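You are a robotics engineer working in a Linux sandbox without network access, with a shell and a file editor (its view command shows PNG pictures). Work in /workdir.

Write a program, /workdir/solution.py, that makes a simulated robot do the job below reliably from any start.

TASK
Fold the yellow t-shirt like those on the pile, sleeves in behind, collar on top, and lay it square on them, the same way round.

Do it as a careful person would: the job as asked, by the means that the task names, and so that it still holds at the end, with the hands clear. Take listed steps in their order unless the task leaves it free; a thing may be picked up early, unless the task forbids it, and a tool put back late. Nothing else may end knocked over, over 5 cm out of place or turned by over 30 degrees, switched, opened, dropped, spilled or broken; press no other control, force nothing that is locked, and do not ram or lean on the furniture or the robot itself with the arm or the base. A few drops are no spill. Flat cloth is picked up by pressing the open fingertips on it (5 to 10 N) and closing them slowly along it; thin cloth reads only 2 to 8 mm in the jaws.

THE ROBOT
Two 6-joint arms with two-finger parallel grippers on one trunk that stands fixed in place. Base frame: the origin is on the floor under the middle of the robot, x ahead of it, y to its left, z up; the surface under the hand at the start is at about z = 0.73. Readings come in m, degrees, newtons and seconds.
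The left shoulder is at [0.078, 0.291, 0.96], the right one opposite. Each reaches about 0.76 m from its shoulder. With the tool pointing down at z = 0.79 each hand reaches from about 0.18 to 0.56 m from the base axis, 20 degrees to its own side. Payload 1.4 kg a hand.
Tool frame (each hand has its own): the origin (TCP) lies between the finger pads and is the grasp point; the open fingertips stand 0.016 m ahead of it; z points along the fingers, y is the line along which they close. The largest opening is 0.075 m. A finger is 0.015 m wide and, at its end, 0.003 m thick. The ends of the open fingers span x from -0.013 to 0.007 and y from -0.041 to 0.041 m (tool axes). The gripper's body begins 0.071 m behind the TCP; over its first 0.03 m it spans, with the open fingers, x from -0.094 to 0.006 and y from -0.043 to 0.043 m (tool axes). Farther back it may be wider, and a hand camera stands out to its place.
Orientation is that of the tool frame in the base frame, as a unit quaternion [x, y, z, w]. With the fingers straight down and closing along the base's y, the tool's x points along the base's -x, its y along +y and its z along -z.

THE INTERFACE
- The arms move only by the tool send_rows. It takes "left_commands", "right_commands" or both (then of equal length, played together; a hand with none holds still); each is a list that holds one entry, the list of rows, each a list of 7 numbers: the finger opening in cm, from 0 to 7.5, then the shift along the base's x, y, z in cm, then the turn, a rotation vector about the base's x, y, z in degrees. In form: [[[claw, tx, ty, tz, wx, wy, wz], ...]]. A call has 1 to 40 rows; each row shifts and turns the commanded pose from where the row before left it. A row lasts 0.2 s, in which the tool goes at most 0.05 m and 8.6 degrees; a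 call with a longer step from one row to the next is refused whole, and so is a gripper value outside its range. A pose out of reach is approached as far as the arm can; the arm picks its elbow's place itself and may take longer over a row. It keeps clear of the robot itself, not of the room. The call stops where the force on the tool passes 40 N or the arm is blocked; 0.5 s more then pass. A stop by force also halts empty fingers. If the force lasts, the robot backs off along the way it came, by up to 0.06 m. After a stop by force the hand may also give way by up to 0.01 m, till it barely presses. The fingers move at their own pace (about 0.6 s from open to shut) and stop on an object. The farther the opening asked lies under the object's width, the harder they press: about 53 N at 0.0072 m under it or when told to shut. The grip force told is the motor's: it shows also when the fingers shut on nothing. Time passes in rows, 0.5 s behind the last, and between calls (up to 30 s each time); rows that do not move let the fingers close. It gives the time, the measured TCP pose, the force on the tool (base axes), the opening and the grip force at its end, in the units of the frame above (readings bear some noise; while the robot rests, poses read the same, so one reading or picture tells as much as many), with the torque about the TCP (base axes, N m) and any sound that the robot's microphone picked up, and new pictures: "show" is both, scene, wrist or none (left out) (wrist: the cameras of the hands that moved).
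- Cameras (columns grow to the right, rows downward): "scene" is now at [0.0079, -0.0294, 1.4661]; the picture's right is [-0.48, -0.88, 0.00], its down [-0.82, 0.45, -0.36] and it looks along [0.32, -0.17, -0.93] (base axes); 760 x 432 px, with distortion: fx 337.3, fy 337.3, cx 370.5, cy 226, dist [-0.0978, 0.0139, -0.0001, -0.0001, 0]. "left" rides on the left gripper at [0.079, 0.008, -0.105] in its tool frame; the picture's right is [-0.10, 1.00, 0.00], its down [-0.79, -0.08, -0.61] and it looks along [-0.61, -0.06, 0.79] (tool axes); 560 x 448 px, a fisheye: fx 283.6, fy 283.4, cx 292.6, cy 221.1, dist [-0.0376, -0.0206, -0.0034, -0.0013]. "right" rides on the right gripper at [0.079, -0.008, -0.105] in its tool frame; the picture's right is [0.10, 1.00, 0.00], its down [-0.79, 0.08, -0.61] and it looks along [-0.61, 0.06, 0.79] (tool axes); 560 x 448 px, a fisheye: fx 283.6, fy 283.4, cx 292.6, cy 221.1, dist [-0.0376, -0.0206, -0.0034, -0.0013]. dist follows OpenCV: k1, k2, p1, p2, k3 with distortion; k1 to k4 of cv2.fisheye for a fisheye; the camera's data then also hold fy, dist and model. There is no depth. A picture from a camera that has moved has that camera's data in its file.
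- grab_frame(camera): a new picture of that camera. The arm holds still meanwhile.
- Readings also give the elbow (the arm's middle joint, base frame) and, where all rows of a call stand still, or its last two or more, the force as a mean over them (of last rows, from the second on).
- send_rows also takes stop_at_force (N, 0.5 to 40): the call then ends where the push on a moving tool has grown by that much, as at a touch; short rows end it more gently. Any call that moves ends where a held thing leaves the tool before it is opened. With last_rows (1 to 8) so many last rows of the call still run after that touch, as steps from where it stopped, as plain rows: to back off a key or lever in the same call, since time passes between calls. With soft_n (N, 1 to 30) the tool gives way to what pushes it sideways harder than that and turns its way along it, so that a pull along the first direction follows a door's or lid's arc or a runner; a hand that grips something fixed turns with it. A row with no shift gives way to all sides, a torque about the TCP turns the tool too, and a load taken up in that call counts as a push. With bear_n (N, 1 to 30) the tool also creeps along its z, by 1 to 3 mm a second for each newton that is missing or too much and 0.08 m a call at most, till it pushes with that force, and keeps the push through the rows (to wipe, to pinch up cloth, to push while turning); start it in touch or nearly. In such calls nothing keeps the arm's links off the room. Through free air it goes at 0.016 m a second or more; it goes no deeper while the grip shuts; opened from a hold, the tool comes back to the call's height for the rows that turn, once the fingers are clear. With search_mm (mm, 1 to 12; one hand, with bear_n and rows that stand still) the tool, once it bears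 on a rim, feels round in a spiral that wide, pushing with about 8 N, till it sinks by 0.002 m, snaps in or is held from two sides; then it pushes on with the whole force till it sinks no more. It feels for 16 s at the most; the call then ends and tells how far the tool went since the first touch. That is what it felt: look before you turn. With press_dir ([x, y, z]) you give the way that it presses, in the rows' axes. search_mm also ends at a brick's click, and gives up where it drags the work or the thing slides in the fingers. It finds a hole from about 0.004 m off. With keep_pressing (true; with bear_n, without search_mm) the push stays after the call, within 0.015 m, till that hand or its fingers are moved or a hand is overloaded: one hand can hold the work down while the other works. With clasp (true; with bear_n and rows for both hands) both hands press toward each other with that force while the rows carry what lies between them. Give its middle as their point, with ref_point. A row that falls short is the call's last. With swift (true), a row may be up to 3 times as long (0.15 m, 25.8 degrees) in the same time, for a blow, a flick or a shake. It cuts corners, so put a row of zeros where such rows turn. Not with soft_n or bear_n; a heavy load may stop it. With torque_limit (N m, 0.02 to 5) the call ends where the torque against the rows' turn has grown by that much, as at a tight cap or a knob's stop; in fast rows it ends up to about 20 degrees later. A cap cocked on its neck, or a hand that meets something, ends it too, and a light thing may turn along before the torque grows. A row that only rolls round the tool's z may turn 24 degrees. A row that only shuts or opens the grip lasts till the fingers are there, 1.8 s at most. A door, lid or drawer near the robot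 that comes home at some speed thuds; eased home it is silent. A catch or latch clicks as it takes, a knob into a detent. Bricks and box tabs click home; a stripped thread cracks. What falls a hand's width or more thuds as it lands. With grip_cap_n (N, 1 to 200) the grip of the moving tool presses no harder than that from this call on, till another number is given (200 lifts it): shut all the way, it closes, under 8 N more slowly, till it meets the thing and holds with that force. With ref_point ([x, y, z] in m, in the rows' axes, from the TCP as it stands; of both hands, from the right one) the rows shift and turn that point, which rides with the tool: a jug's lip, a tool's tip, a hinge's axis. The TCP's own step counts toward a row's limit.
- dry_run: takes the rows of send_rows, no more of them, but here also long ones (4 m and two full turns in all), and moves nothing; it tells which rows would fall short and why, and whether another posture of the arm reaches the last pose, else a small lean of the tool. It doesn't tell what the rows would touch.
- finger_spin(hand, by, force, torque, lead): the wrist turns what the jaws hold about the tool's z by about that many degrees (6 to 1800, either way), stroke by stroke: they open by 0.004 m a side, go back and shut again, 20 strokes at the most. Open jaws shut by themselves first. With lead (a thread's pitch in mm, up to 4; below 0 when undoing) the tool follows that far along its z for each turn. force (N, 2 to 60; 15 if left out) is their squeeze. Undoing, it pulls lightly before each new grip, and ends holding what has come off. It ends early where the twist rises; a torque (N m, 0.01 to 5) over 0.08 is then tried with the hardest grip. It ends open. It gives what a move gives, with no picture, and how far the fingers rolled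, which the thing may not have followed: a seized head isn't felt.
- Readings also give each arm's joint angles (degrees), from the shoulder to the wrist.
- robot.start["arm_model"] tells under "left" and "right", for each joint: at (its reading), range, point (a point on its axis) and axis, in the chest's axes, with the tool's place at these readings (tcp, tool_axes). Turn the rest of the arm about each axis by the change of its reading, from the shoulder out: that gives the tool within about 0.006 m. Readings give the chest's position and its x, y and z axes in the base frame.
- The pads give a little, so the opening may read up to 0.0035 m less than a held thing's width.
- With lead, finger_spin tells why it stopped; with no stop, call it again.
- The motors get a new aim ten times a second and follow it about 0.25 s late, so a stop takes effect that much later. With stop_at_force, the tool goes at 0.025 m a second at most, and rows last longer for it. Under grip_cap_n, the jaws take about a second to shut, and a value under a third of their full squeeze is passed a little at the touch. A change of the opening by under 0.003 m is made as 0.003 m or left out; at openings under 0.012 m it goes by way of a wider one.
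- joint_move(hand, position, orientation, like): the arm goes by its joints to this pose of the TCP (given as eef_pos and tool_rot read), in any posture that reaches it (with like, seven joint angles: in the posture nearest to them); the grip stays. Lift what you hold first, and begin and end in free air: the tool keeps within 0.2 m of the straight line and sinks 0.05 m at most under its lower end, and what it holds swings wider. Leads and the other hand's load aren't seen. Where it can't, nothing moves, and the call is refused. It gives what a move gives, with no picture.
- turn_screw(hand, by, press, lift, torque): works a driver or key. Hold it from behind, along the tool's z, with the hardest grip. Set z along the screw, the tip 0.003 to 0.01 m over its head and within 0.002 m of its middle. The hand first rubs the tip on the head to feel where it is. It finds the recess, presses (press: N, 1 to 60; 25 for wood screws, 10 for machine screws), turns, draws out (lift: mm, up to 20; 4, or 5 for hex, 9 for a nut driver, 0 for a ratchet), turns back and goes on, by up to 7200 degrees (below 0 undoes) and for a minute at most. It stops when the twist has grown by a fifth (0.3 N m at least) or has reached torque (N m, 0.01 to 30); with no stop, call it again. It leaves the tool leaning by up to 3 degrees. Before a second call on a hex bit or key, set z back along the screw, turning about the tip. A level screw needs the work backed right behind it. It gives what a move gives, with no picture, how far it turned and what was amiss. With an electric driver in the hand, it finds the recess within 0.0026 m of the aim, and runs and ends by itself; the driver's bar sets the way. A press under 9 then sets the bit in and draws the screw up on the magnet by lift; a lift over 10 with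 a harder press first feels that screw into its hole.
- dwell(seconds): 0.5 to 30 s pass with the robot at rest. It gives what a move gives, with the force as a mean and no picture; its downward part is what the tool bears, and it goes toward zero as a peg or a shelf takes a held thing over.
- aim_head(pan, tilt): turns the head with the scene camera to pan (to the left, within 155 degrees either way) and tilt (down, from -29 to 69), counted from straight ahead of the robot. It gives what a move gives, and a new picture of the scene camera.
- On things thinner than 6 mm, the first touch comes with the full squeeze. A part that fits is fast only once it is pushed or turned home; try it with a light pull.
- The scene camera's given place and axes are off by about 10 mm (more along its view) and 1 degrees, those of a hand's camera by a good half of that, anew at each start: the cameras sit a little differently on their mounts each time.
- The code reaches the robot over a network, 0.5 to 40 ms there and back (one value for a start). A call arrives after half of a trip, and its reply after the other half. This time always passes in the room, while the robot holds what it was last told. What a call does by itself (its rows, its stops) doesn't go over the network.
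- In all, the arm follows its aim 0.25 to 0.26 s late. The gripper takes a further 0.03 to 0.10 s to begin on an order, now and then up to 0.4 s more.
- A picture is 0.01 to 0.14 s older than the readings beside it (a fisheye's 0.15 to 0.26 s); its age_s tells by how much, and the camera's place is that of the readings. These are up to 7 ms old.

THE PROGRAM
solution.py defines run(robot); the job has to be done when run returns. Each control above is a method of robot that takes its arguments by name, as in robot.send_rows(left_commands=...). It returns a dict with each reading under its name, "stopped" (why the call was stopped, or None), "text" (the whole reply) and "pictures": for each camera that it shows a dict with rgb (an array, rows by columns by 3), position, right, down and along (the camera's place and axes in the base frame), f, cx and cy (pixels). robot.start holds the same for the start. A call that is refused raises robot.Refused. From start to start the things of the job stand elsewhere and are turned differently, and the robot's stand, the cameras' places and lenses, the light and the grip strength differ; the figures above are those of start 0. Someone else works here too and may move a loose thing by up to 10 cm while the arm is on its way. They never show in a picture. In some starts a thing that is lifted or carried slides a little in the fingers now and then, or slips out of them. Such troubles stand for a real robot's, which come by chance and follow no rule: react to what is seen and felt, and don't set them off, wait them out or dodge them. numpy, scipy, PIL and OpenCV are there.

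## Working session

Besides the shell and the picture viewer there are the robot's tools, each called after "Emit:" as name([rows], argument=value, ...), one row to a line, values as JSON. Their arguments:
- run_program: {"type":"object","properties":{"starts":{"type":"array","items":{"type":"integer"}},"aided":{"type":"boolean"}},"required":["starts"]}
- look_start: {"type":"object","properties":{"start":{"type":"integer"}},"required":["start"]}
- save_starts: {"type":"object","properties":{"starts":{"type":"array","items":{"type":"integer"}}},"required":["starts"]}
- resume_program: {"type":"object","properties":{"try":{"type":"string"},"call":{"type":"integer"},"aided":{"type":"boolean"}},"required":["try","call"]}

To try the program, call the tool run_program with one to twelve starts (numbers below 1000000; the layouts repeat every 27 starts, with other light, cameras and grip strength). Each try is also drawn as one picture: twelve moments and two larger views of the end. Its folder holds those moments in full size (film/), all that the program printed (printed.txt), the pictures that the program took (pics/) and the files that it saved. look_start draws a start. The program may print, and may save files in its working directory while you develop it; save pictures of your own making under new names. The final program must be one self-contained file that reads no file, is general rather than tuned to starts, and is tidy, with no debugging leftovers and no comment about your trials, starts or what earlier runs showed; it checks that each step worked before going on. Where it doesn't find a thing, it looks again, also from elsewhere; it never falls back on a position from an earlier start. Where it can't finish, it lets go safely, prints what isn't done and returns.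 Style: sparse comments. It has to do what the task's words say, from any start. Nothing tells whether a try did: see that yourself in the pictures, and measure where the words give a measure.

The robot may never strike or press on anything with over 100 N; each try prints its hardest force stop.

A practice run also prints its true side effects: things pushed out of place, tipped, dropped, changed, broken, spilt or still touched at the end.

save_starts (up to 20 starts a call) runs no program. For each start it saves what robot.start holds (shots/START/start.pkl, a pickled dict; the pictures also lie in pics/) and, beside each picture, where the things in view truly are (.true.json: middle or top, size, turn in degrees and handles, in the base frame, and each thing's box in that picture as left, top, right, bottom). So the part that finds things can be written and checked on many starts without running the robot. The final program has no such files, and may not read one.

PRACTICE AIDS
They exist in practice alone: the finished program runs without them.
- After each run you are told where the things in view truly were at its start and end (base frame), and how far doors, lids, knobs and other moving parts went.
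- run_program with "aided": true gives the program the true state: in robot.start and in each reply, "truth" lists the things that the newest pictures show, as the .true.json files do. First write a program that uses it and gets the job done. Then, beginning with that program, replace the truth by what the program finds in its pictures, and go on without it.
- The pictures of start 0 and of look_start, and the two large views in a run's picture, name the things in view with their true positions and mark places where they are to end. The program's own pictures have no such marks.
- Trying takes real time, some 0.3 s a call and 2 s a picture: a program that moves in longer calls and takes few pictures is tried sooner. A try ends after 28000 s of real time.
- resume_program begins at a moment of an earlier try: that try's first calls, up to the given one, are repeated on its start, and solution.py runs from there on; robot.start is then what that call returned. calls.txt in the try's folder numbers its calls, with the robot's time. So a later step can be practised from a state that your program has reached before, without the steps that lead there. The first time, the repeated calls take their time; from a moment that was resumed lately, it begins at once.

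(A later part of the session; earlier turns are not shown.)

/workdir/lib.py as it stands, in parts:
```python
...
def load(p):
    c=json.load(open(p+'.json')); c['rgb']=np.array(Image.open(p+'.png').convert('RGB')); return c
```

View /workdir/v/t.png

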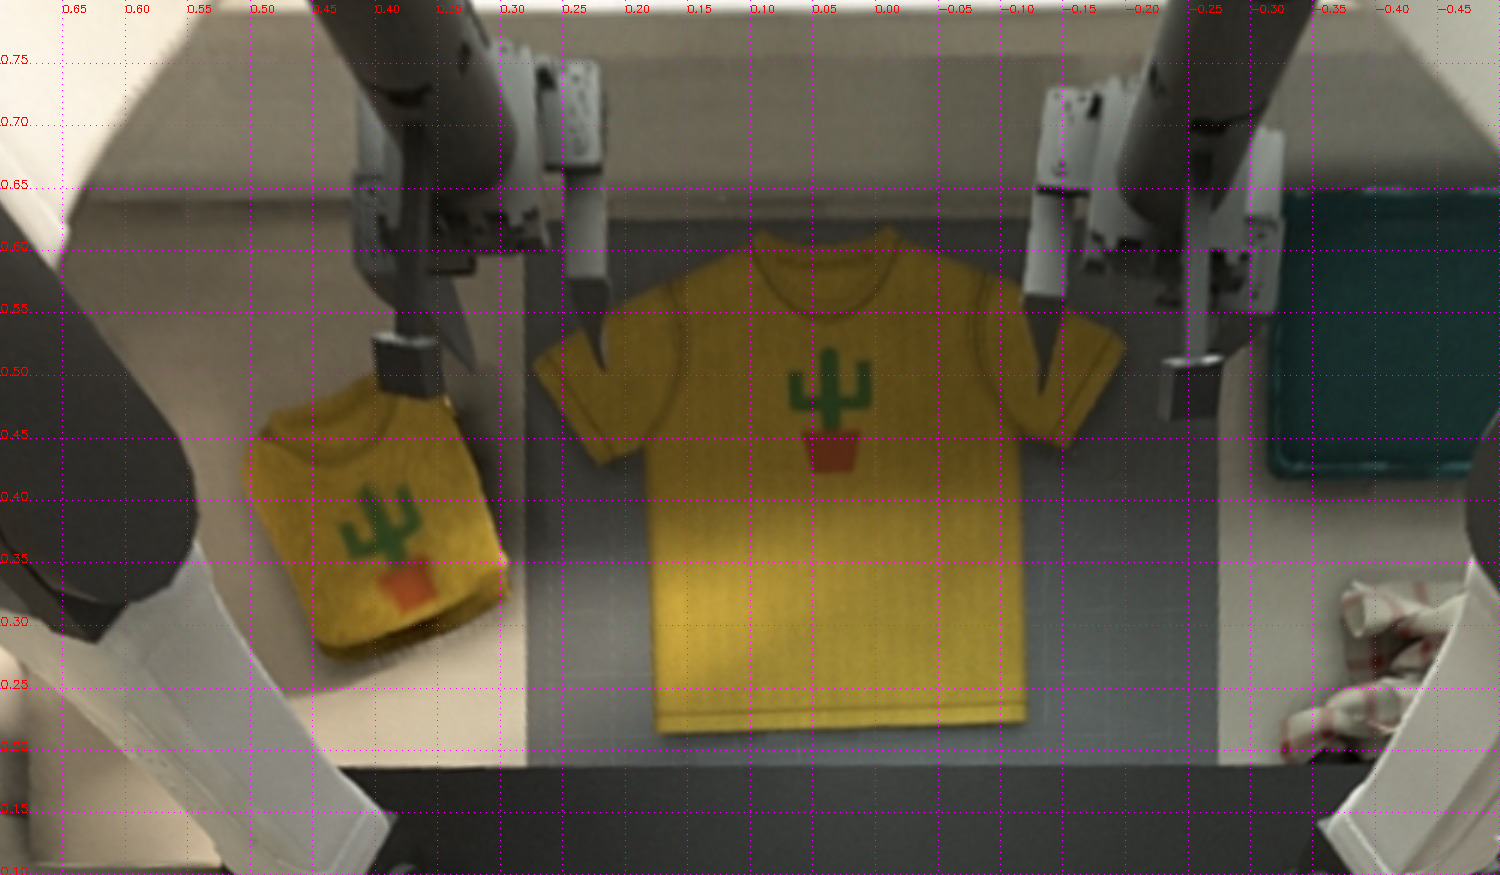

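View /workdir/v/l.png

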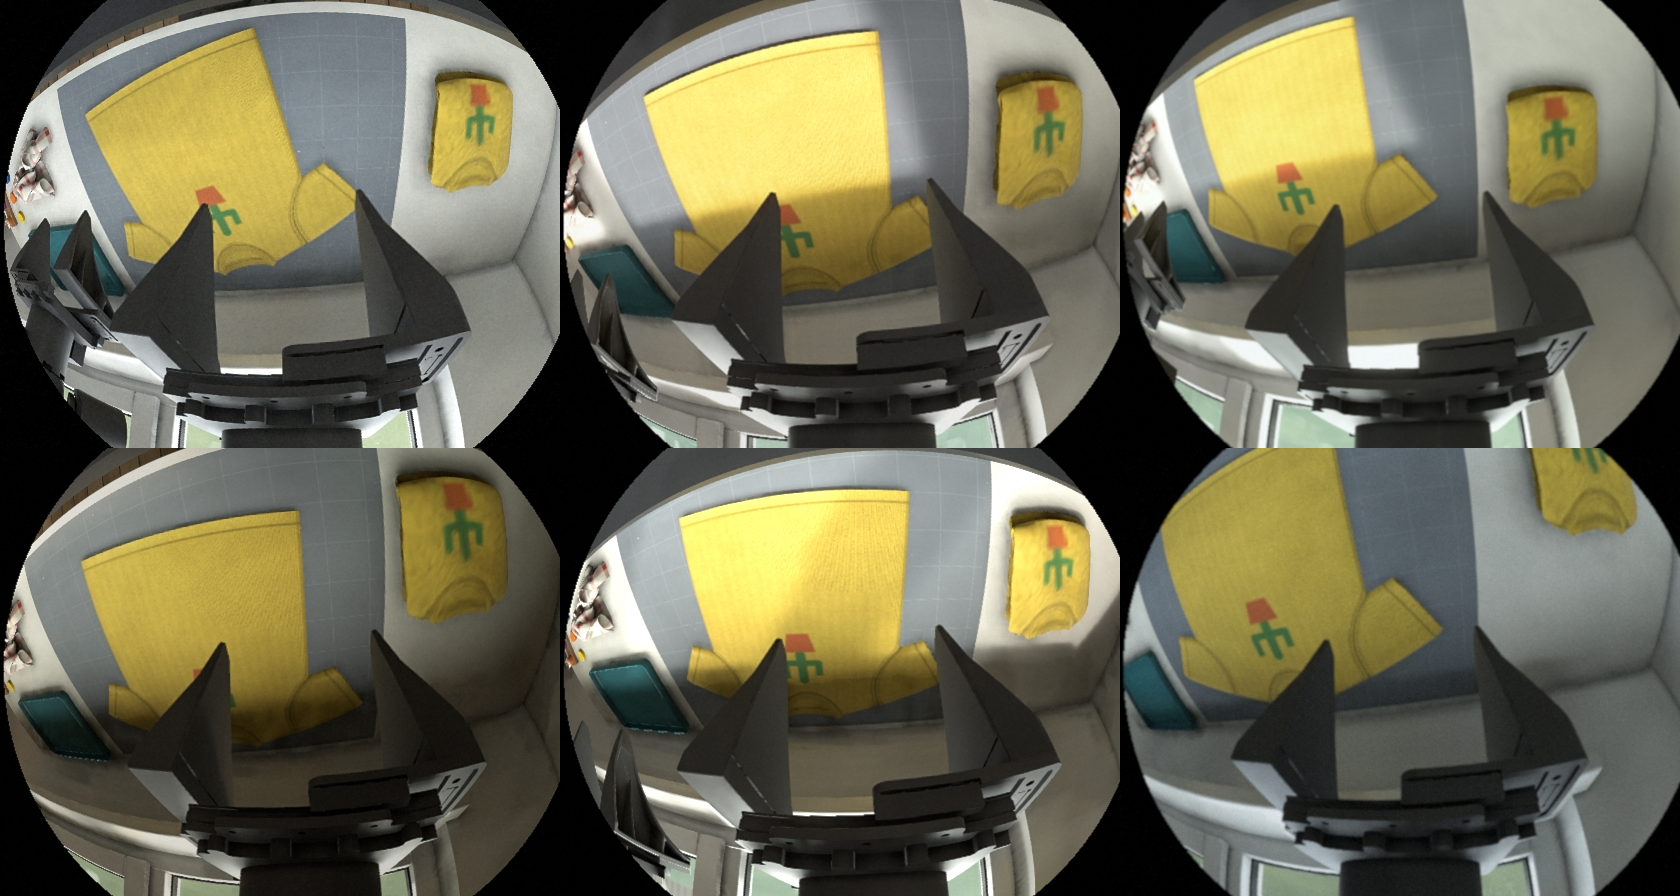

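```bash
cd /workdir; python3 -c "
import importlib.metadata as m
print([ (d.name,d.version) for d in m.distributions()])"; which gcc g++ cc clang tcc; cat >> lib.py <<'EOF'
def ray(cam,u,v):
    p=np.array([[[u,v]]],float); K=np.array([[cam['f'],0,cam['cx']],[0,cam['fy'],cam['cy']],[0,0,1]])
    if cam['model']=='fisheye': q=cv2.fisheye.undistortPoints(p,K,np.array(cam['dist'],float))[0,0]
    else: q=cv2.undistortPoints(p,K,np.array(cam['dist'],float))[0,0]
    d=q[0]*np.array(cam['right'])+q[1]*np.array(cam['down'])+np.array(cam['along']); return d/np.linalg.norm(d)
EOF
python3 -c "
from lib import *
a=Image.open('shots/20/pics/000_scene.png').resize((1520,864),Image.BICUBIC); b=Image.open('shots/20/pics/000_left.png').resize((1120,896),Image.BICUBIC)
a.save('v/a.png'); b.save('v/b.png')
"
```

```text
[('opencv-python-headless', '4.12.0.88'), ('PyOpenGL', '3.1.10'), ('scipy', '1.16.1'), ('pillow', '12.3.0'), ('fsspec', '2024.12.0'), ('numpy', '2.3.5'), ('absl-py', '2.2.2'), ('glfw', '2.10.0'), ('mujoco', '3.10.0'), ('etils', '1.12.0'), ('typing_extensions', '4.15.0'), ('importlib_resources', '6.4.4'), ('zipp', '3.21.0')]which: no gcc in (/usr/local/sbin:/usr/local/bin:/usr/sbin:/usr/bin:/sbin:/bin)
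which: no g++ in (/usr/local/sbin:/usr/local/bin:/usr/sbin:/usr/bin:/sbin:/bin)
which: no cc in (/usr/local/sbin:/usr/local/bin:/usr/sbin:/usr/bin:/sbin:/bin)
which: no clang in (/usr/local/sbin:/usr/local/bin:/usr/sbin:/usr/bin:/sbin:/bin)
which: no tcc in (/usr/local/sbin:/usr/local/bin:/usr/sbin:/usr/bin:/sbin:/bin)
```

View /workdir/v/a.png

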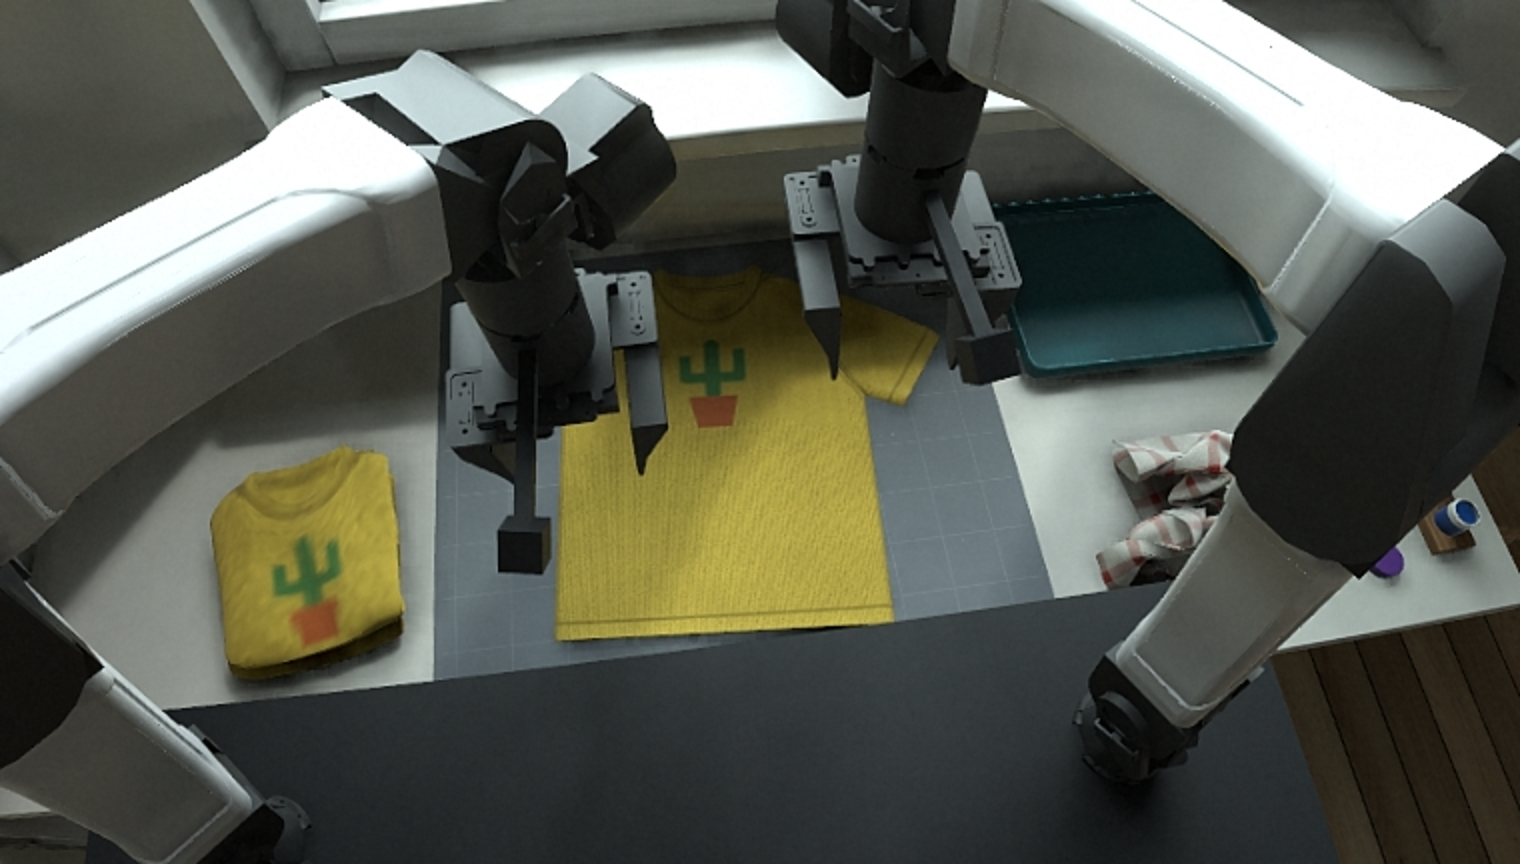

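View /workdir/v/b.png

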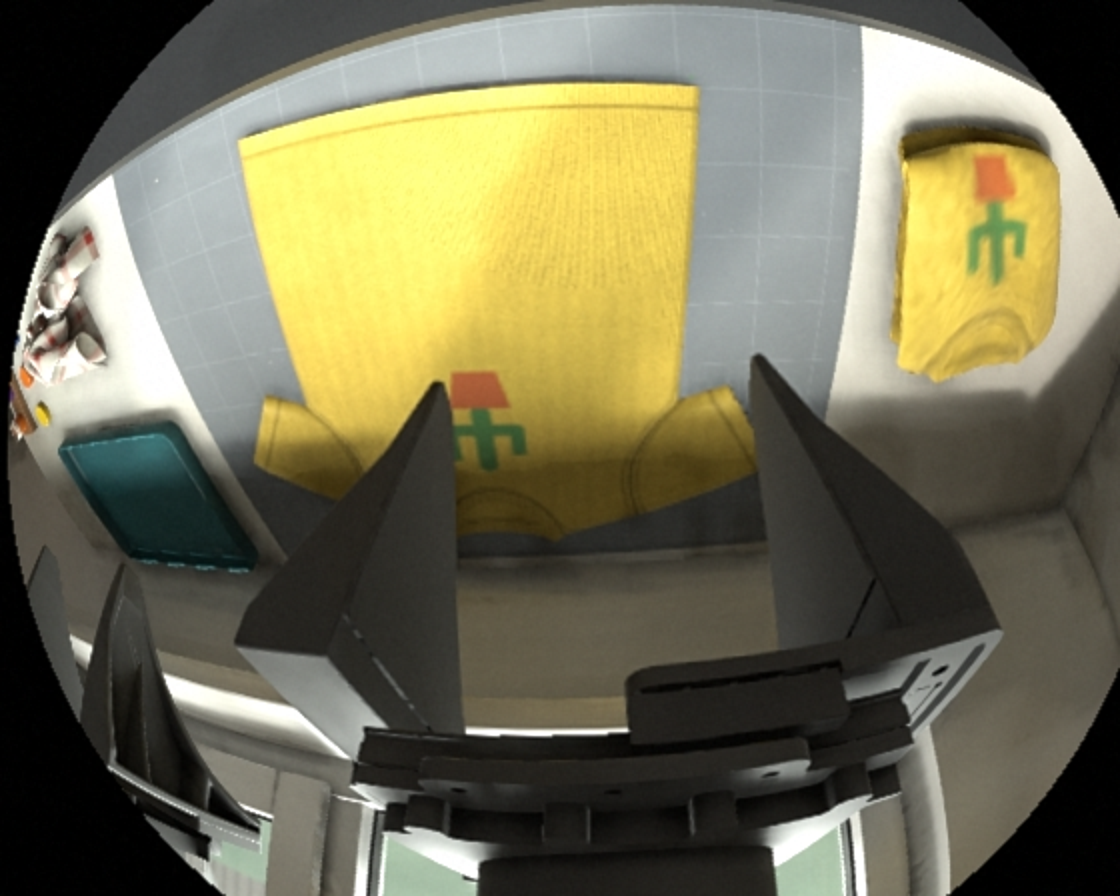

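```bash
cd /workdir; python3 -c "
from lib import *
S=load('shots/20/pics/000_scene'); L=load('shots/20/pics/000_left')
def tri(a,b):
    d1=ray(S,a[0]/2,a[1]/2); d2=ray(L,b[0]/2,b[1]/2); p1=np.array(S['position']);p2=np.array(L['position'])
    A=np.array([[d1[0],-d2[0]],[d1[2],-d2[2]]]); t=np.linalg.solve(A,(p2-p1)[[0,2]]); return (p1+t[0]*d1).round(3)
print('stand edge',tri((700,648),(640,5)),tri((700,648),(640,-3)))
print('sill top edge',tri((750,133),(540,728)))
print('sill low edge',tri((750,163),(540,697)))
print('wall foot',tri((750,238),(540,555)))
print('hem',tri((700,632),(540,85)))
def on(c,u,v,z=0.73):
    d=ray(c,u/2,v/2);p=np.array(c['position']);return (p+d*(z-p[2])/d[2]).round(3)
print(on(S,750,238),on(L,540,557),on(L,1065,508),on(L,1110,440), on(L,600,5))
print(S['position'],L['position'])
"

```

```text
stand edge [ 0.159 -0.     0.879] [ 0.157 -0.     0.888]
sill top edge [ 0.642 -0.107  0.885]
sill low edge [ 0.627 -0.105  0.861]
wall foot [ 0.804 -0.134  0.537]
hem [ 0.188 -0.001  0.809]
[ 0.642 -0.108  0.73 ] [ 0.589 -0.011  0.73 ] [0.639 0.677 0.73 ] [0.529 0.725 0.73 ] [0.138 0.086 0.73 ]
[0.0218, -0.0097, 1.4715] [0.1871, 0.0675, 1.0827]
```

```bash
cd /workdir; cat > solution.py <<'EOF'
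import time
import numpy as np
from scipy.spatial.transform import Rotation as Rot

DOWN = Rot.from_quat([0, 1, 0, 0])

def ori(yaw=0, tilt=0, roll=0):
    return Rot.from_euler('z', yaw, degrees=True) * Rot.from_euler('y', -tilt, degrees=True) * Rot.from_euler('x', roll, degrees=True) * DOWN

class Bot:
    def __init__(s, robot):
        s.r = robot; s.last = robot.start; s.claw = {'left': 7.5, 'right': 7.5}; s.t0 = time.time()
    def pose(s, h):
        return np.array(s.last[h + '_eef_pos']), Rot.from_quat(s.last[h + '_tool_rot'])
    def rows(s, h, p, R, n, claw=None):
        p0, R0 = s.pose(h)
        if claw is not None: s.claw[h] = claw
        d = (np.array(p) - p0) * 100 / n; w = (R * R0.inv()).as_rotvec(degrees=True) / n
        return [[s.claw[h], *d, *w] for _ in range(n)]
    def send(s, rows, **k):
        s.last = s.r.send_rows(**{h + '_commands': [[[float(x) for x in r] for r in v]] for h, v in rows.items()}, **k)
        L = s.last
        print('real %.0f t %.1f' % (time.time() - s.t0, L['time']), L['stopped'])
        for h in rows:
            print('   ', h, L[h + '_eef_pos'], (s.pose(h)[1] * DOWN.inv()).as_rotvec(degrees=True).round(1), 'F', L[h + '_wrist_force'], 'gap', L[h + '_finger_gap'], L[h + '_finger_force'])
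        return L
    def go(s, tg, step=0.04, **k):
        n = 1
        for h, (p, R, *c) in tg.items():
            p0, R0 = s.pose(h)
            n = max(n, int(np.ceil(np.linalg.norm(p - p0) / step)), int(np.ceil(np.degrees((R * R0.inv()).magnitude()) / 8)))
        print('go', {h: np.round(v[0], 4).tolist() for h, v in tg.items()})
        return s.send({h: s.rows(h, v[0], v[1], n, *v[2:]) for h, v in tg.items()}, **k)

def run(robot):
    b = Bot(robot); A = np.array
    print(robot.aim_head(pan=0, tilt=69)['text'])
    b.go({'left': (A([0.3, 0.45, 1.0]), ori()), 'right': (A([0.3, -0.45, 1.0]), ori())}, show='both')
    print(b.last['text'])
    z = [7.5, 0, 0, 0, 0, 0, 0]
    b.send({'left': [z], 'right': [z]})
    b.send({'left': [z], 'right': [z]})
    for i in range(3): b.send({'left': [[7.5, 0, 0, 0.3, 0, 0, 0]], 'right': [[7.5, 0.3, 0, 0, 0, 0, 0]]})
    b.go({'left': (A([0.35, 0.25, 0.9]), ori()), 'right': (A([0.35, -0.2, 0.9]), ori())}, show='both')
    for p, R in [([0.26, -0.05, 0.75], ori()), ([0.22, -0.05, 0.75], ori()), ([0.18, -0.05, 0.75], ori()), ([0.14, -0.05, 0.75], ori()), ([0.18, -0.05, 0.75], ori(0, -25)), ([0.18, -0.05, 0.75], ori(90)), ([0.55, -0.05, 0.75], ori()), ([0.6, -0.05, 0.75], ori(0, 30)), ([0.66, -0.05, 0.75], ori(0, 30)), ([0.35, 0.22, 0.9], ori())]:
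        try:
            print(p, (R * DOWN.inv()).as_rotvec(degrees=True), robot.dry_run(right_commands=[[[float(x) for x in r] for r in b.rows('right', p, R, 12)]])['text'])
        except robot.Refused as e: print('refused', e)
    b.go({'left': (A([0.36, 0.2, 0.78]), ori())})
    b.go({'left': (A([0.36, 0.115, 0.765]), ori())}, show='wrist')
    b.send({'left': [z] * 8}, bear_n=6, show='wrist')
    print(b.last['text'])
    b.send({'left': [[c, 0, 0, 0, 0, 0, 0] for c in np.linspace(7, 0, 12)] + [[0] * 7] * 2}, bear_n=6, show='both')
    print(b.last['text'])
    b.send({'left': [[0, 0, 0, 1.5, 0, 0, 0]] * 4}, show='both')
    robot.grab_frame(camera='right')
    b.send({'left': [[0, 0, 0, 2, 0, 0, 0]] * 5}, show='both')
    robot.grab_frame(camera='right')
    print(b.last.get('truth'))
    b.send({'left': [[0, 0, 1.5, -1.5, 0, 0, 0]] * 10}, show='both')
    b.send({'left': [[4, 0, 0, 0, 0, 0, 0]] * 3 + [[4, 0, 0, 3, 0, 0, 0]] * 5}, show='both')
    print(b.last.get('truth'))
EOF
```

```text
(no output)
```

Emit:
run_program(starts=[8], aided=true)

```text
start 8: the program ran to its end; ended at 31 s after 28 calls; force stops 0; side effects: none; picture: runs/004_start8/film.png
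truly, at the start (base frame, m): yellow t-shirt middle [0.425, 0.026, 0.732], its own corners (two of the hem, then the upper outer ends) [[0.216, 0.171, 0.732], [0.224, -0.13, 0.732], [0.532, -0.201, 0.733], [0.519, 0.259, 0.733]], the middle of its top edge [0.605, 0.031, 0.732], 100% lying open; folded yellow t-shirt middle [0.388, 0.383, 0.76], turned -67.0 degrees; folded yellow t-shirt middle [0.38, 0.389, 0.74], turned -70.0 degrees; checked towel middle [0.256, -0.441, 0.752], its own corners [[0.225, -0.335, 0.731], [0.184, -0.404, 0.731], [0.321, -0.559, 0.731], [0.336, -0.385, 0.737]], 22% lying open; teal tray middle [0.522, -0.46, 0.742], turned -90.0 degrees
truly, at the end (base frame, m): yellow t-shirt middle [0.392, 0.149, 0.74], its own corners (two of the hem, then the upper outer ends) [[0.332, 0.241, 0.732], [0.225, 0.054, 0.732], [0.468, -0.054, 0.732], [0.344, 0.186, 0.731]], the middle of its top edge [0.528, 0.121, 0.732], 57% lying open; folded yellow t-shirt middle [0.389, 0.391, 0.76], turned -69.0 degrees; folded yellow t-shirt middle [0.38, 0.391, 0.74], turned -70.0 degrees; checked towel middle [0.256, -0.441, 0.752], its own corners [[0.225, -0.335, 0.731], [0.184, -0.404, 0.731], [0.321, -0.559, 0.731], [0.336, -0.385, 0.737]], 22% lying open; teal tray middle [0.522, -0.46, 0.742], turned -90.0 degrees
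 25.5 None
    left [0.3541, 0.1157, 0.8849] [0.5 1.7 0.2] F [-0.2, 1.9, -1.6] gap 0.0043 56.9
[{'name': 'yellow t-shirt', 'centre': [0.395, 0.076, 0.777], 'corners': [[0.469, -0.132, 0.733], [0.565, 0.053, 0.733], [0.304, 0.167, 0.8], [0.202, 0.035, 0.733]], 'top_z': 0.892, 'own_corners': [[0.341, 0.168, 0.777], [0.202, 0.035, 0.733], [0.48, -0.126, 0.733], [0.346, 0.17, 0.731]], 'lies_open': 0.58, 'neck': [0.537, 0.095, 0.732]}, {'name': 'folded yellow t-shirt', 'centre': [0.388, 0.383, 0.76], 'size': [0.18, 0.199, 0.02], 'yaw': -67.0, 'tilt': 0, 'foot_top_z': [0.75, 0.771]}, {'name': 'checked towel', 'centre': [0.256, -0.441, 0.752], 'corners': [[0.277, -0.58, 0.731], [0.321, -0.559, 0.731], [0.225, -0.335, 0.731], [0.169, -0.407, 0.731]], 'top_z': 0.798, 'own_corners': [[0.225, -0.335, 0.731], [0.184, -0.404, 0.731], [0.321, -0.559, 0.731], [0.336, -0.385, 0.737]], 'lies_open': 0.22}, {'name': 'folded yellow t-shirt', 'centre': [0.38, 0.389, 0.74], 'size': [0.18, 0.199, 0.02], 'yaw': -70.0, 'tilt': 0, 'foot_top_z': [0.727, 0.752]}, {'name': 'teal tray', 'centre': [0.522, -0.46, 0.742], 'size': [0.28, 0.215, 0.025], 'yaw': -90.0, 'tilt': 0, 'foot_top_z': [0.73, 0.755]}]
real 263 t 28.1 None
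    left [0.3614, 0.2585, 0.7501] [-0.5 -0.1  0.1] F [0.2, -1.5, 4.1] gap 0.0044 57.0
real 285 t 31.1 None
    left [0.3533, 0.2634, 0.8863] [0.  1.4 0.2] F [-1.1, 0.0, -1.0] gap 0.0404 0.0
[{'name': 'yellow t-shirt', 'centre': [0.392, 0.149, 0.74], 'corners': [[0.457, -0.06, 0.733], [0.536, 0.173, 0.732], [0.317, 0.28, 0.745], [0.225, 0.054, 0.732]], 'top_z': 0.77, 'own_corners': [[0.332, 0.241, 0.732], [0.225, 0.054, 0.732], [0.468, -0.054, 0.732], [0.344, 0.186, 0.731]], 'lies_open': 0.57, 'neck': [0.528, 0.121, 0.732]}, {'name': 'folded yellow t-shirt', 'centre': [0.389, 0.391, 0.76], 'size': [0.18, 0.199, 0.02], 'yaw': -69.0, 'tilt': 0, 'foot_top_z': [0.75, 0.771]}, {'name': 'folded yellow t-shirt', 'centre': [0.38, 0.391, 0.74], 'size': [0.18, 0.199, 0.02], 'yaw': -70.0, 'tilt': 0, 'foot_top_z': [0.727, 0.752]}, {'name': 'checked towel', 'centre': [0.256, -0.441, 0.752], 'corners': [[0.277, -0.58, 0.731], [0.321, -0.559, 0.731], [0.225, -0.335, 0.731], [0.169, -0.407, 0.731]], 'top_z': 0.798, 'own_corners': [[0.225, -0.335, 0.731], [0.184, -0.404, 0.731], [0.321, -0.559, 0.731], [0.336, -0.385, 0.737]], 'lies_open': 0.22}, {'name': 'teal tray', 'centre': [0.522, -0.46, 0.742], 'size': [0.28, 0.215, 0.025], 'yaw': -90.0, 'tilt': 0, 'foot_top_z': [0.73, 0.755]}]
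```

```bash
cd /workdir; ls runs/004_start8 runs/004_start8/*/; cut -c1-400 runs/004_start8/printed.txt; cat runs/004_start8/calls.txt | cut -c1-200
```

```text
runs/004_start8:
calls.txt
film
film.png
pics
printed.txt
solution.py

runs/004_start8/film/:
00_0s.png
01_1s.png
02_3s.png
03_9s.png
04_14s.png
05_22s.png
06_22s.png
07_24s.png
08_26s.png
09_28s.png
10_31s.png
11_31s.png

runs/004_start8/pics/:
000_left.json
000_left.png
000_right.json
000_right.png
000_scene.json
000_scene.png
001_scene.json
001_scene.png
002_left.json
002_left.png
002_right.json
002_right.png
002_scene.json
002_scene.png
008_left.json
008_left.png
008_right.json
008_right.png
008_scene.json
008_scene.png
020_left.json
020_left.png
021_left.json
021_left.png
023_left.json
023_left.png
023_scene.json
023_scene.png
024_left.json
024_left.png
024_scene.json
024_scene.png
025_right.json
025_right.png
026_left.json
026_left.png
026_scene.json
026_scene.png
027_right.json
027_right.png
028_left.json
028_left.png
028_scene.json
028_scene.png
029_left.json
029_left.png
029_scene.json
029_scene.png
time: 1.1
left_eef_pos: [0.3875, 0.1927, 0.943]
left_tool_rot: [0.0, 1.0, -0.004, 0.001]
left_wrist_force: [0.1, 0.1, -0.1]
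left_wrist_torque: [0.01, 0.03, 0.02]
left_finger_gap: 0.075
left_finger_force: 0.1
left_joint angles: [15.9, 25.6, 0.0, 81.5, 72.7, 89.6, 15.9]
left_elbow: [0.189, 0.2631, 1.198]
right_eef_pos: [0.3676, -0.1431, 0.9433]
right_tool_rot: [-0.001, 1.0, 0.005, 0.002]
right_wrist_force: [0.1, 0.8, -0.1]
right_wrist_torque: [0.02, -0.03, 0.01]
right_finger_gap: 0.075
right_finger_force: 0.1
right_joint angles: [23.8, 25.0, 0.0, 82.4, 72.3, 89.5, 23.7]
right_elbow: [0.18, -0.247, 1.1988]
chest position: [0.0001, -0.0001, 0.9601]
chest axes: [[1.0, 0.0, 0.0], [0.0, 1.0, 0.0], [0.0, 0.0, 1.0]]
head pan, tilt: [0.0, 68.8]
go {'left': [0.3, 0.45, 1.0], 'right': [0.3, -0.45, 1.0]}
real 10 t 3.3 None
    left [0.2994, 0.4478, 0.9976] [0.2 0.  0.1] F [-5.1, -0.9, -2.2] gap 0.075 0.1
    right [0.2999, -0.4496, 0.9998] [-0.5 -0.1  0.1] F [-2.9, 0.5, -1.7] gap 0.075 0.1
time: 3.3
left_eef_pos: [0.2994, 0.4478, 0.9976]
left_tool_rot: [-0.001, 1.0, 0.002, 0.0]
left_wrist_force: [-5.1, -0.9, -2.2]
left_wrist_torque: [0.03, -0.04, 0.01]
left_finger_gap: 0.075
left_finger_force: 0.1
left_joint angles: [-27.5, 10.4, 0.0, 89.2, 80.3, 90.2, -27.4]
left_elbow: [0.1198, 0.3311, 1.2201]
right_eef_pos: [0.2999, -0.4496, 0.9998]
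right_tool_rot: [-0.001, 1.0, -0.004, 0.001]
right_wrist_force: [-2.9, 0.5, -1.7]
right_wrist_torque: [-0.07, -0.03, -0.04]
right_finger_gap: 0.075
right_finger_force: 0.1
right_joint angles: [-27.6, 10.5, 0.0, 88.6, 80.6, 90.4, -27.7]
right_elbow: [0.1201, -0.3319, 1.22]
left joints allow a turn about the tool's z of: [90.0, -150.0]
right joints allow a turn about the tool's z of: [150.0, -90.0]
chest position: [0.0001, -0.0001, 0.9601]
chest axes: [[1.0, 0.0, 0.0], [0.0, 1.0, 0.0], [0.0, 0.0, 1.0]]
head pan, tilt: [0.0, 68.8]
real 11 t 4.1 None
    left [0.2988, 0.4488, 0.9984] [0.2 0.  0.3] F [-1.2, -1.8, -0.9] gap 0.075 0.1
    right [0.2998, -0.4499, 0.9998] [-0.5 -0.2  0.1] F [-1.7, 1.5, -2.1] gap 0.075 0.0
real 12 t 4.9 None
    left [0.2988, 0.4488, 0.9984] [0.2 0.  0.3] F [-2.8, -1.0, -1.2] gap 0.075 0.0
    right [0.2999, -0.4499, 0.9999] [-0.5 -0.2  0.1] F [-2.5, 0.6, -1.6] gap 0.075 0.0
real 13 t 5.6 None
    left [0.2993, 0.4488, 1.0021] [ 0.2 -0.1  0.2] F [-3.2, -1.6, -2.9] gap 0.075 0.1
    right [0.3026, -0.4508, 1.0002] [-0.3  0.   0.2] F [-2.9, 1.9, -1.9] gap 0.075 0.1
real 14 t 6.4 None
    left [0.2998, 0.4492, 1.0054] [ 0.3 -0.2  0.3] F [-1.7, -1.6, -1.7] gap 0.075 0.1
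    right [0.3055, -0.4515, 1.0001] [-0.3  0.   0.2] F [-1.3, 0.5, -2.4] gap 0.075 0.1
real 15 t 7.1 None
    left [0.2998, 0.4493, 1.0086] [ 0.3 -0.1  0.3] F [-1.5, -1.1, -1.9] gap 0.075 0.0
    right [0.3075, -0.4518, 1.0006] [-0.3 -0.1  0.2] F [-3.2, 0.4, -1.5] gap 0.075 0.2
go {'left': [0.35, 0.25, 0.9], 'right': [0.35, -0.2, 0.9]}
real 20 t 9.1 None
    left [0.352, 0.2512, 0.9045] [-0.5 -0.7 -0.6] F [-0.1, 0.3, 1.2] gap 0.075 0.1
    right [0.3481, -0.2013, 0.9005] [0.3 0.7 0.1] F [-3.3, -0.8, -0.5] gap 0.075 0.0
[0.26, -0.05, 0.75] [0. 0. 0.] every row is in reach
[0.22, -0.05, 0.75] [0. 0. 0.] right hand would fall short: row 12 (row 12: the arm would meet the robot's body; short by 0.01 m and 0.0 degrees; no clear posture reaches the last pose from here; it does with the tool turned by [-11.0, 11.0, 0.0] degrees about the base axes)
[0.18, -0.05, 0.75] [0. 0. 0.] right hand would fall short: row 12 (row 12: the arm would meet the robot's body; short by 0.011 m and 0.0 degrees; no clear posture reaches the last pose from here; it does with the tool turned by [-11.0, 11.0, 0.0] degrees about the base axes)
[0.14, -0.05, 0.75] [0. 0. 0.] right hand would fall short: row 11, 12 (row 11: the arm would meet the robot's body; short by 0.015 m and 0.0 degrees; no clear posture reaches the last pose from here)
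[0.18, -0.05, 0.75] [ 0. 25.  0.] every row is in reach
[0.18, -0.05, 0.75] [ 0.  0. 90.] right hand would fall short: row 10, 11, 12 (row 10: the arm would meet the robot's body; short by 0.021 m and 7.0 degrees; no clear posture reaches the last pose from here)
[0.55, -0.05, 0.75] [0. 0. 0.] right hand would fall short: row 10, 11, 12 (row 10: joint 4 at its end (1 is at the shoulder); short by 0.023 m and 0.0 degrees; no clear posture reaches the last pose from here; it does with the tool turned by [21.0, -21.0, 0.0] degrees about the base axes)
[0.6, -0.05, 0.75] [  0. -30.   0.] every row is in reach
[0.66, -0.05, 0.75] [  0. -30.   0.] right hand would fall short: row 10, 11, 12 (row 10: the arm is stretched; short by 0.008 m and 0.0 degrees; no clear posture reaches the last pose from here; it does with the tool turned by [18.0, -21.0, 11.0] degrees about the base axes)
[0.35, 0.22, 0.9] [0. 0. 0.] right hand would fall short: row 8, 9, 10, 11, 12 (row 8: joint 4 at its end (1 is at the shoulder); short by 0.013 m and 0.0 degrees; no clear posture reaches the last pose from here)
go {'left': [0.36, 0.2, 0.78]}
real 25 t 10.8 None
    left [0.3609, 0.1997, 0.7814] [-0.2  0.2  0.1] F [1.0, 1.9, 0.7] gap 0.075 0.0
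go {'left': [0.36, 0.115, 0.765]}
real 28 t 11.9 None
    left [0.3576, 0.1161, 0.7621] [-0.2  0.3  0. ] F [-1.8, 2.1, 0.6] gap 0.075 0.0
real 48 t 14.1 None
    left [0.3575, 0.1156, 0.7474] [-0.1  0.7  0. ] F [-0.7, 1.3, 5.1] gap 0.075 0.0
time: 14.1
left_eef_pos: [0.3575, 0.1156, 0.7474]
left_tool_rot: [0.0, 1.0, -0.001, -0.006]
left_wrist_force: [-0.7, 1.3, 5.1]
left_mean force: [-1.54, 0.97, 2.73]
left_wrist_torque: [0.09, 0.03, 0.01]
left_finger_gap: 0.075
left_finger_force: 0.0
left_joint angles: [28.2, 43.0, 0.0, 101.8, 35.7, 89.6, 28.2]
left_elbow: [0.236, 0.2049, 1.1531]
right_eef_pos: [0.3484, -0.2004, 0.9008]
right_tool_rot: [-0.001, 1.0, 0.004, -0.005]
right_wrist_force: [-2.3, -1.2, -0.8]
right_mean force: [-1.97, -1.23, -0.36]
right_wrist_torque: [0.02, 0.05, 0.0]
right_finger_gap: 0.075
right_finger_force: 0.0
right_joint angles: [16.4, 19.1, 0.0, 100.5, 60.8, 89.4, 16.3]
right_elbow: [0.1622, -0.2699, 1.2092]
left joints allow a turn about the tool's z of: [150.0, -90.0]
chest position: [0.0001, -0.0001, 0.9601]
chest axes: [[1.0, 0.0, 0.0001], [0.0, 1.0, 0.0], [-0.0001, 0.0, 1.0]]
head pan, tilt: [0.0, 68.8]
real 168 t 22.5 None
    left [0.3581, 0.1143, 0.7469] [-0.3  0.6  0. ] F [-0.4, 1.5, 8.6] gap 0.0067 6.6
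time: 22.5
left_eef_pos: [0.3581, 0.1143, 0.7469]
left_tool_rot: [0.0, 1.0, -0.003, -0.005]
left_wrist_force: [-0.4, 1.5, 8.6]
left_mean force: [-1.26, 1.43, 7.96]
left_wrist_torque: [-0.03, -0.02, 0.02]
left_finger_gap: 0.0067
left_finger_force: 6.6
left_joint angles: [28.2, 43.1, 0.0, 101.7, 35.5, 89.4, 28.2]
left_elbow: [0.237, 0.2049, 1.1529]
right_eef_pos: [0.349, -0.2, 0.9009]
right_tool_rot: [-0.001, 1.0, 0.004, -0.004]
right_wrist_force: [-1.8, -1.3, 0.2]
right_mean force: [-2.0, -1.05, -0.14]
right_wrist_torque: [-0.03, 0.0, 0.02]
right_finger_gap: 0.075
right_finger_force: 0.0
right_joint angles: [16.5, 19.1, 0.0, 100.4, 60.8, 89.5, 16.3]
right_elbow: [0.1622, -0.2699, 1.2092]
left joints allow a turn about the tool's z of: [150.0, -90.0]
chest position: [-0.0, -0.0001, 0.9601]
chest axes: [[1.0, 0.0, 0.0001], [0.0, 1.0, 0.0], [-0.0001, 0.0, 1.0]]
head pan, tilt: [0.0, 68.8]
real 199 t 23.9 None
    left [0.3532, 0.1168, 0.7854] [0.3 1.5 0.2] F [0.3, 0.3, -2.1] gap 0.0043 56.9
real 230 t 25.5 None
    left [0.3541, 0.1157, 0.8849] [0.5 1.7 0.2] F [-0.2, 1.9, -1.6] gap 0.0043 56.9
[{'name': 'yellow t-shirt', 'centre': [0.395, 0.076, 0.777], 'corners': [[0.469, -0.132, 0.733], [0.565, 0.053, 0.733], [0.304, 0.167, 0.8], [0.202, 0.035, 0.733]], 'top_z': 0.892, 'own_corners': [[0.341, 0.168, 0.777], [0.202, 0.035, 0.733], [0.48, -0.126, 0.733], [0.346, 0.17, 0.731]], 'lies_open': 0.58, 'neck': [0.537, 0.095, 0.732]}, {'name': 'folded yellow t-shirt', 'centre': [0.388, 0.383, 0
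real 263 t 28.1 None
    left [0.3614, 0.2585, 0.7501] [-0.5 -0.1  0.1] F [0.2, -1.5, 4.1] gap 0.0044 57.0
real 285 t 31.1 None
    left [0.3533, 0.2634, 0.8863] [0.  1.4 0.2] F [-1.1, 0.0, -1.0] gap 0.0404 0.0
[{'name': 'yellow t-shirt', 'centre': [0.392, 0.149, 0.74], 'corners': [[0.457, -0.06, 0.733], [0.536, 0.173, 0.732], [0.317, 0.28, 0.745], [0.225, 0.054, 0.732]], 'top_z': 0.77, 'own_corners': [[0.332, 0.241, 0.732], [0.225, 0.054, 0.732], [0.468, -0.054, 0.732], [0.344, 0.186, 0.731]], 'lies_open': 0.57, 'neck': [0.528, 0.121, 0.732]}, {'name': 'folded yellow t-shirt', 'centre': [0.389, 0.391, 0
1 1.1 s aim_head
2 3.3 s send_rows
3 4.1 s send_rows
4 4.9 s send_rows
5 5.6 s send_rows
6 6.4 s send_rows
7 7.1 s send_rows
8 9.1 s send_rows
9 9.1 s dry_run
10 9.2 s dry_run
11 9.2 s dry_run
12 9.2 s dry_run
13 9.3 s dry_run
14 9.3 s dry_run
15 9.3 s dry_run
16 9.4 s dry_run
17 9.4 s dry_run
18 9.5 s dry_run
19 10.8 s send_rows
20 11.9 s send_rows
21 14.1 s send_rows
22 22.5 s send_rows
23 23.9 s send_rows
24 23.9 s grab_frame
25 25.5 s send_rows
26 25.6 s grab_frame
27 28.1 s send_rows
28 31.1 s send_rows
```

View /workdir/runs/004_start8/film.png

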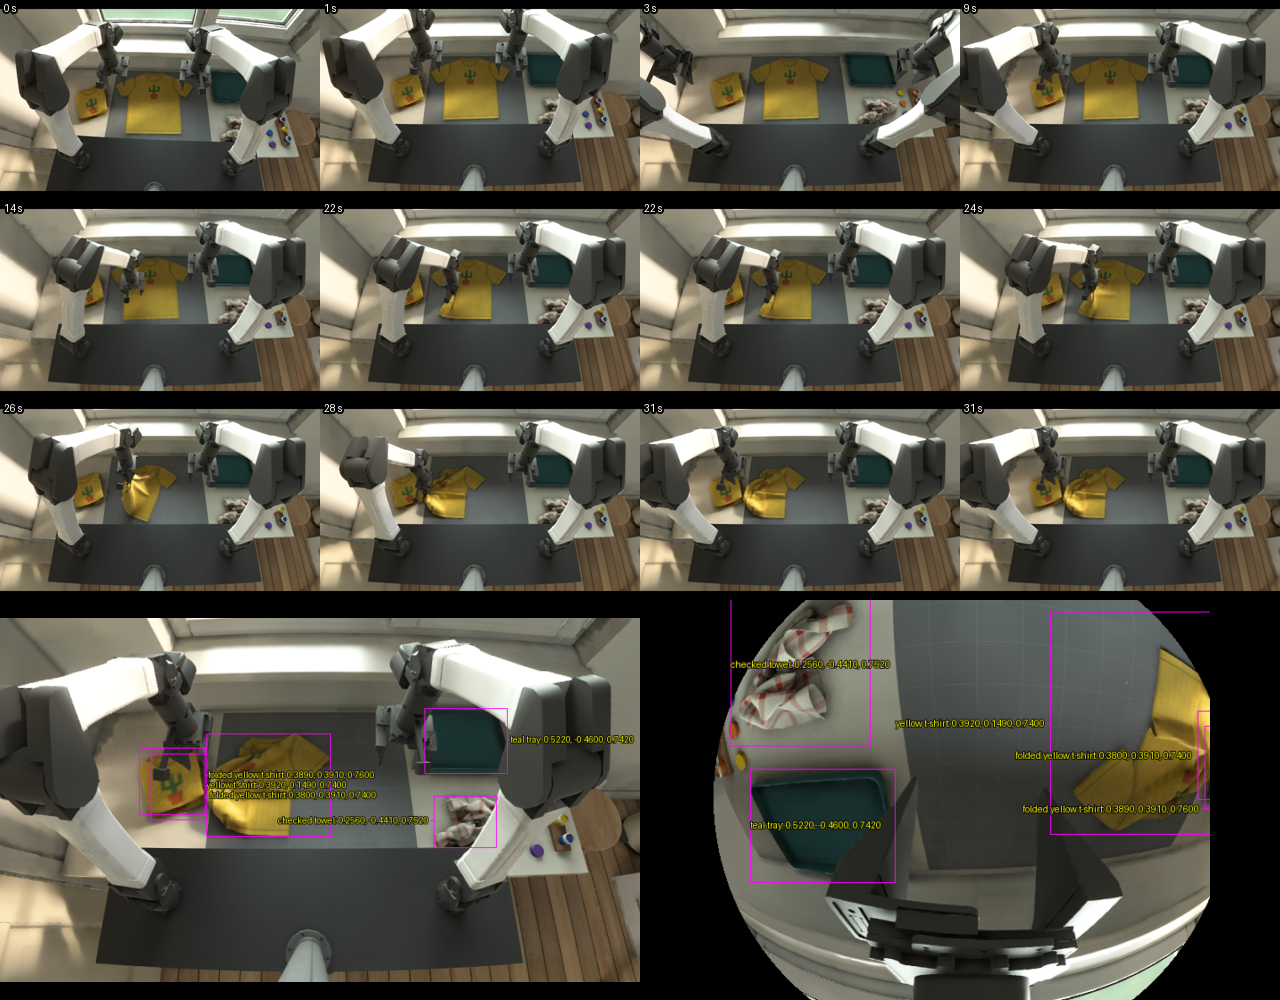

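```bash
cd /workdir; cat >> lib.py <<'EOF'
def sheet(paths,out,cols=3,scale=1.0,crop=None):
    from PIL import ImageDraw
    ims=[]
    for p in paths:
        im=Image.open(p).convert('RGB')
        if crop and 'scene' in p or crop and 'film' in p: im=im.crop(crop)
        im=im.resize((int(im.width*scale),int(im.height*scale)),Image.BICUBIC); ImageDraw.Draw(im).text((3,3),p.split('/')[-1],fill='red'); ims.append(im)
    w=max(i.width for i in ims);h=max(i.height for i in ims)
    W=Image.new('RGB',(w*cols,h*((len(ims)+cols-1)//cols)))
    for i,im in enumerate(ims): W.paste(im,(i%cols*w,i//cols*h))
    W.save(out)
EOF
python3 -c "
from lib import *
d='runs/004_start8/pics/'
sheet([d+n+'.png' for n in ['021_left','023_left','024_left','026_left','027_right','029_left']],'v/a.png')
sheet([d+n+'.png' for n in ['023_scene','024_scene','026_scene','029_scene']],'v/b.png',2,2.5,(180,90,480,290))
"
```

```text
(no output)
```

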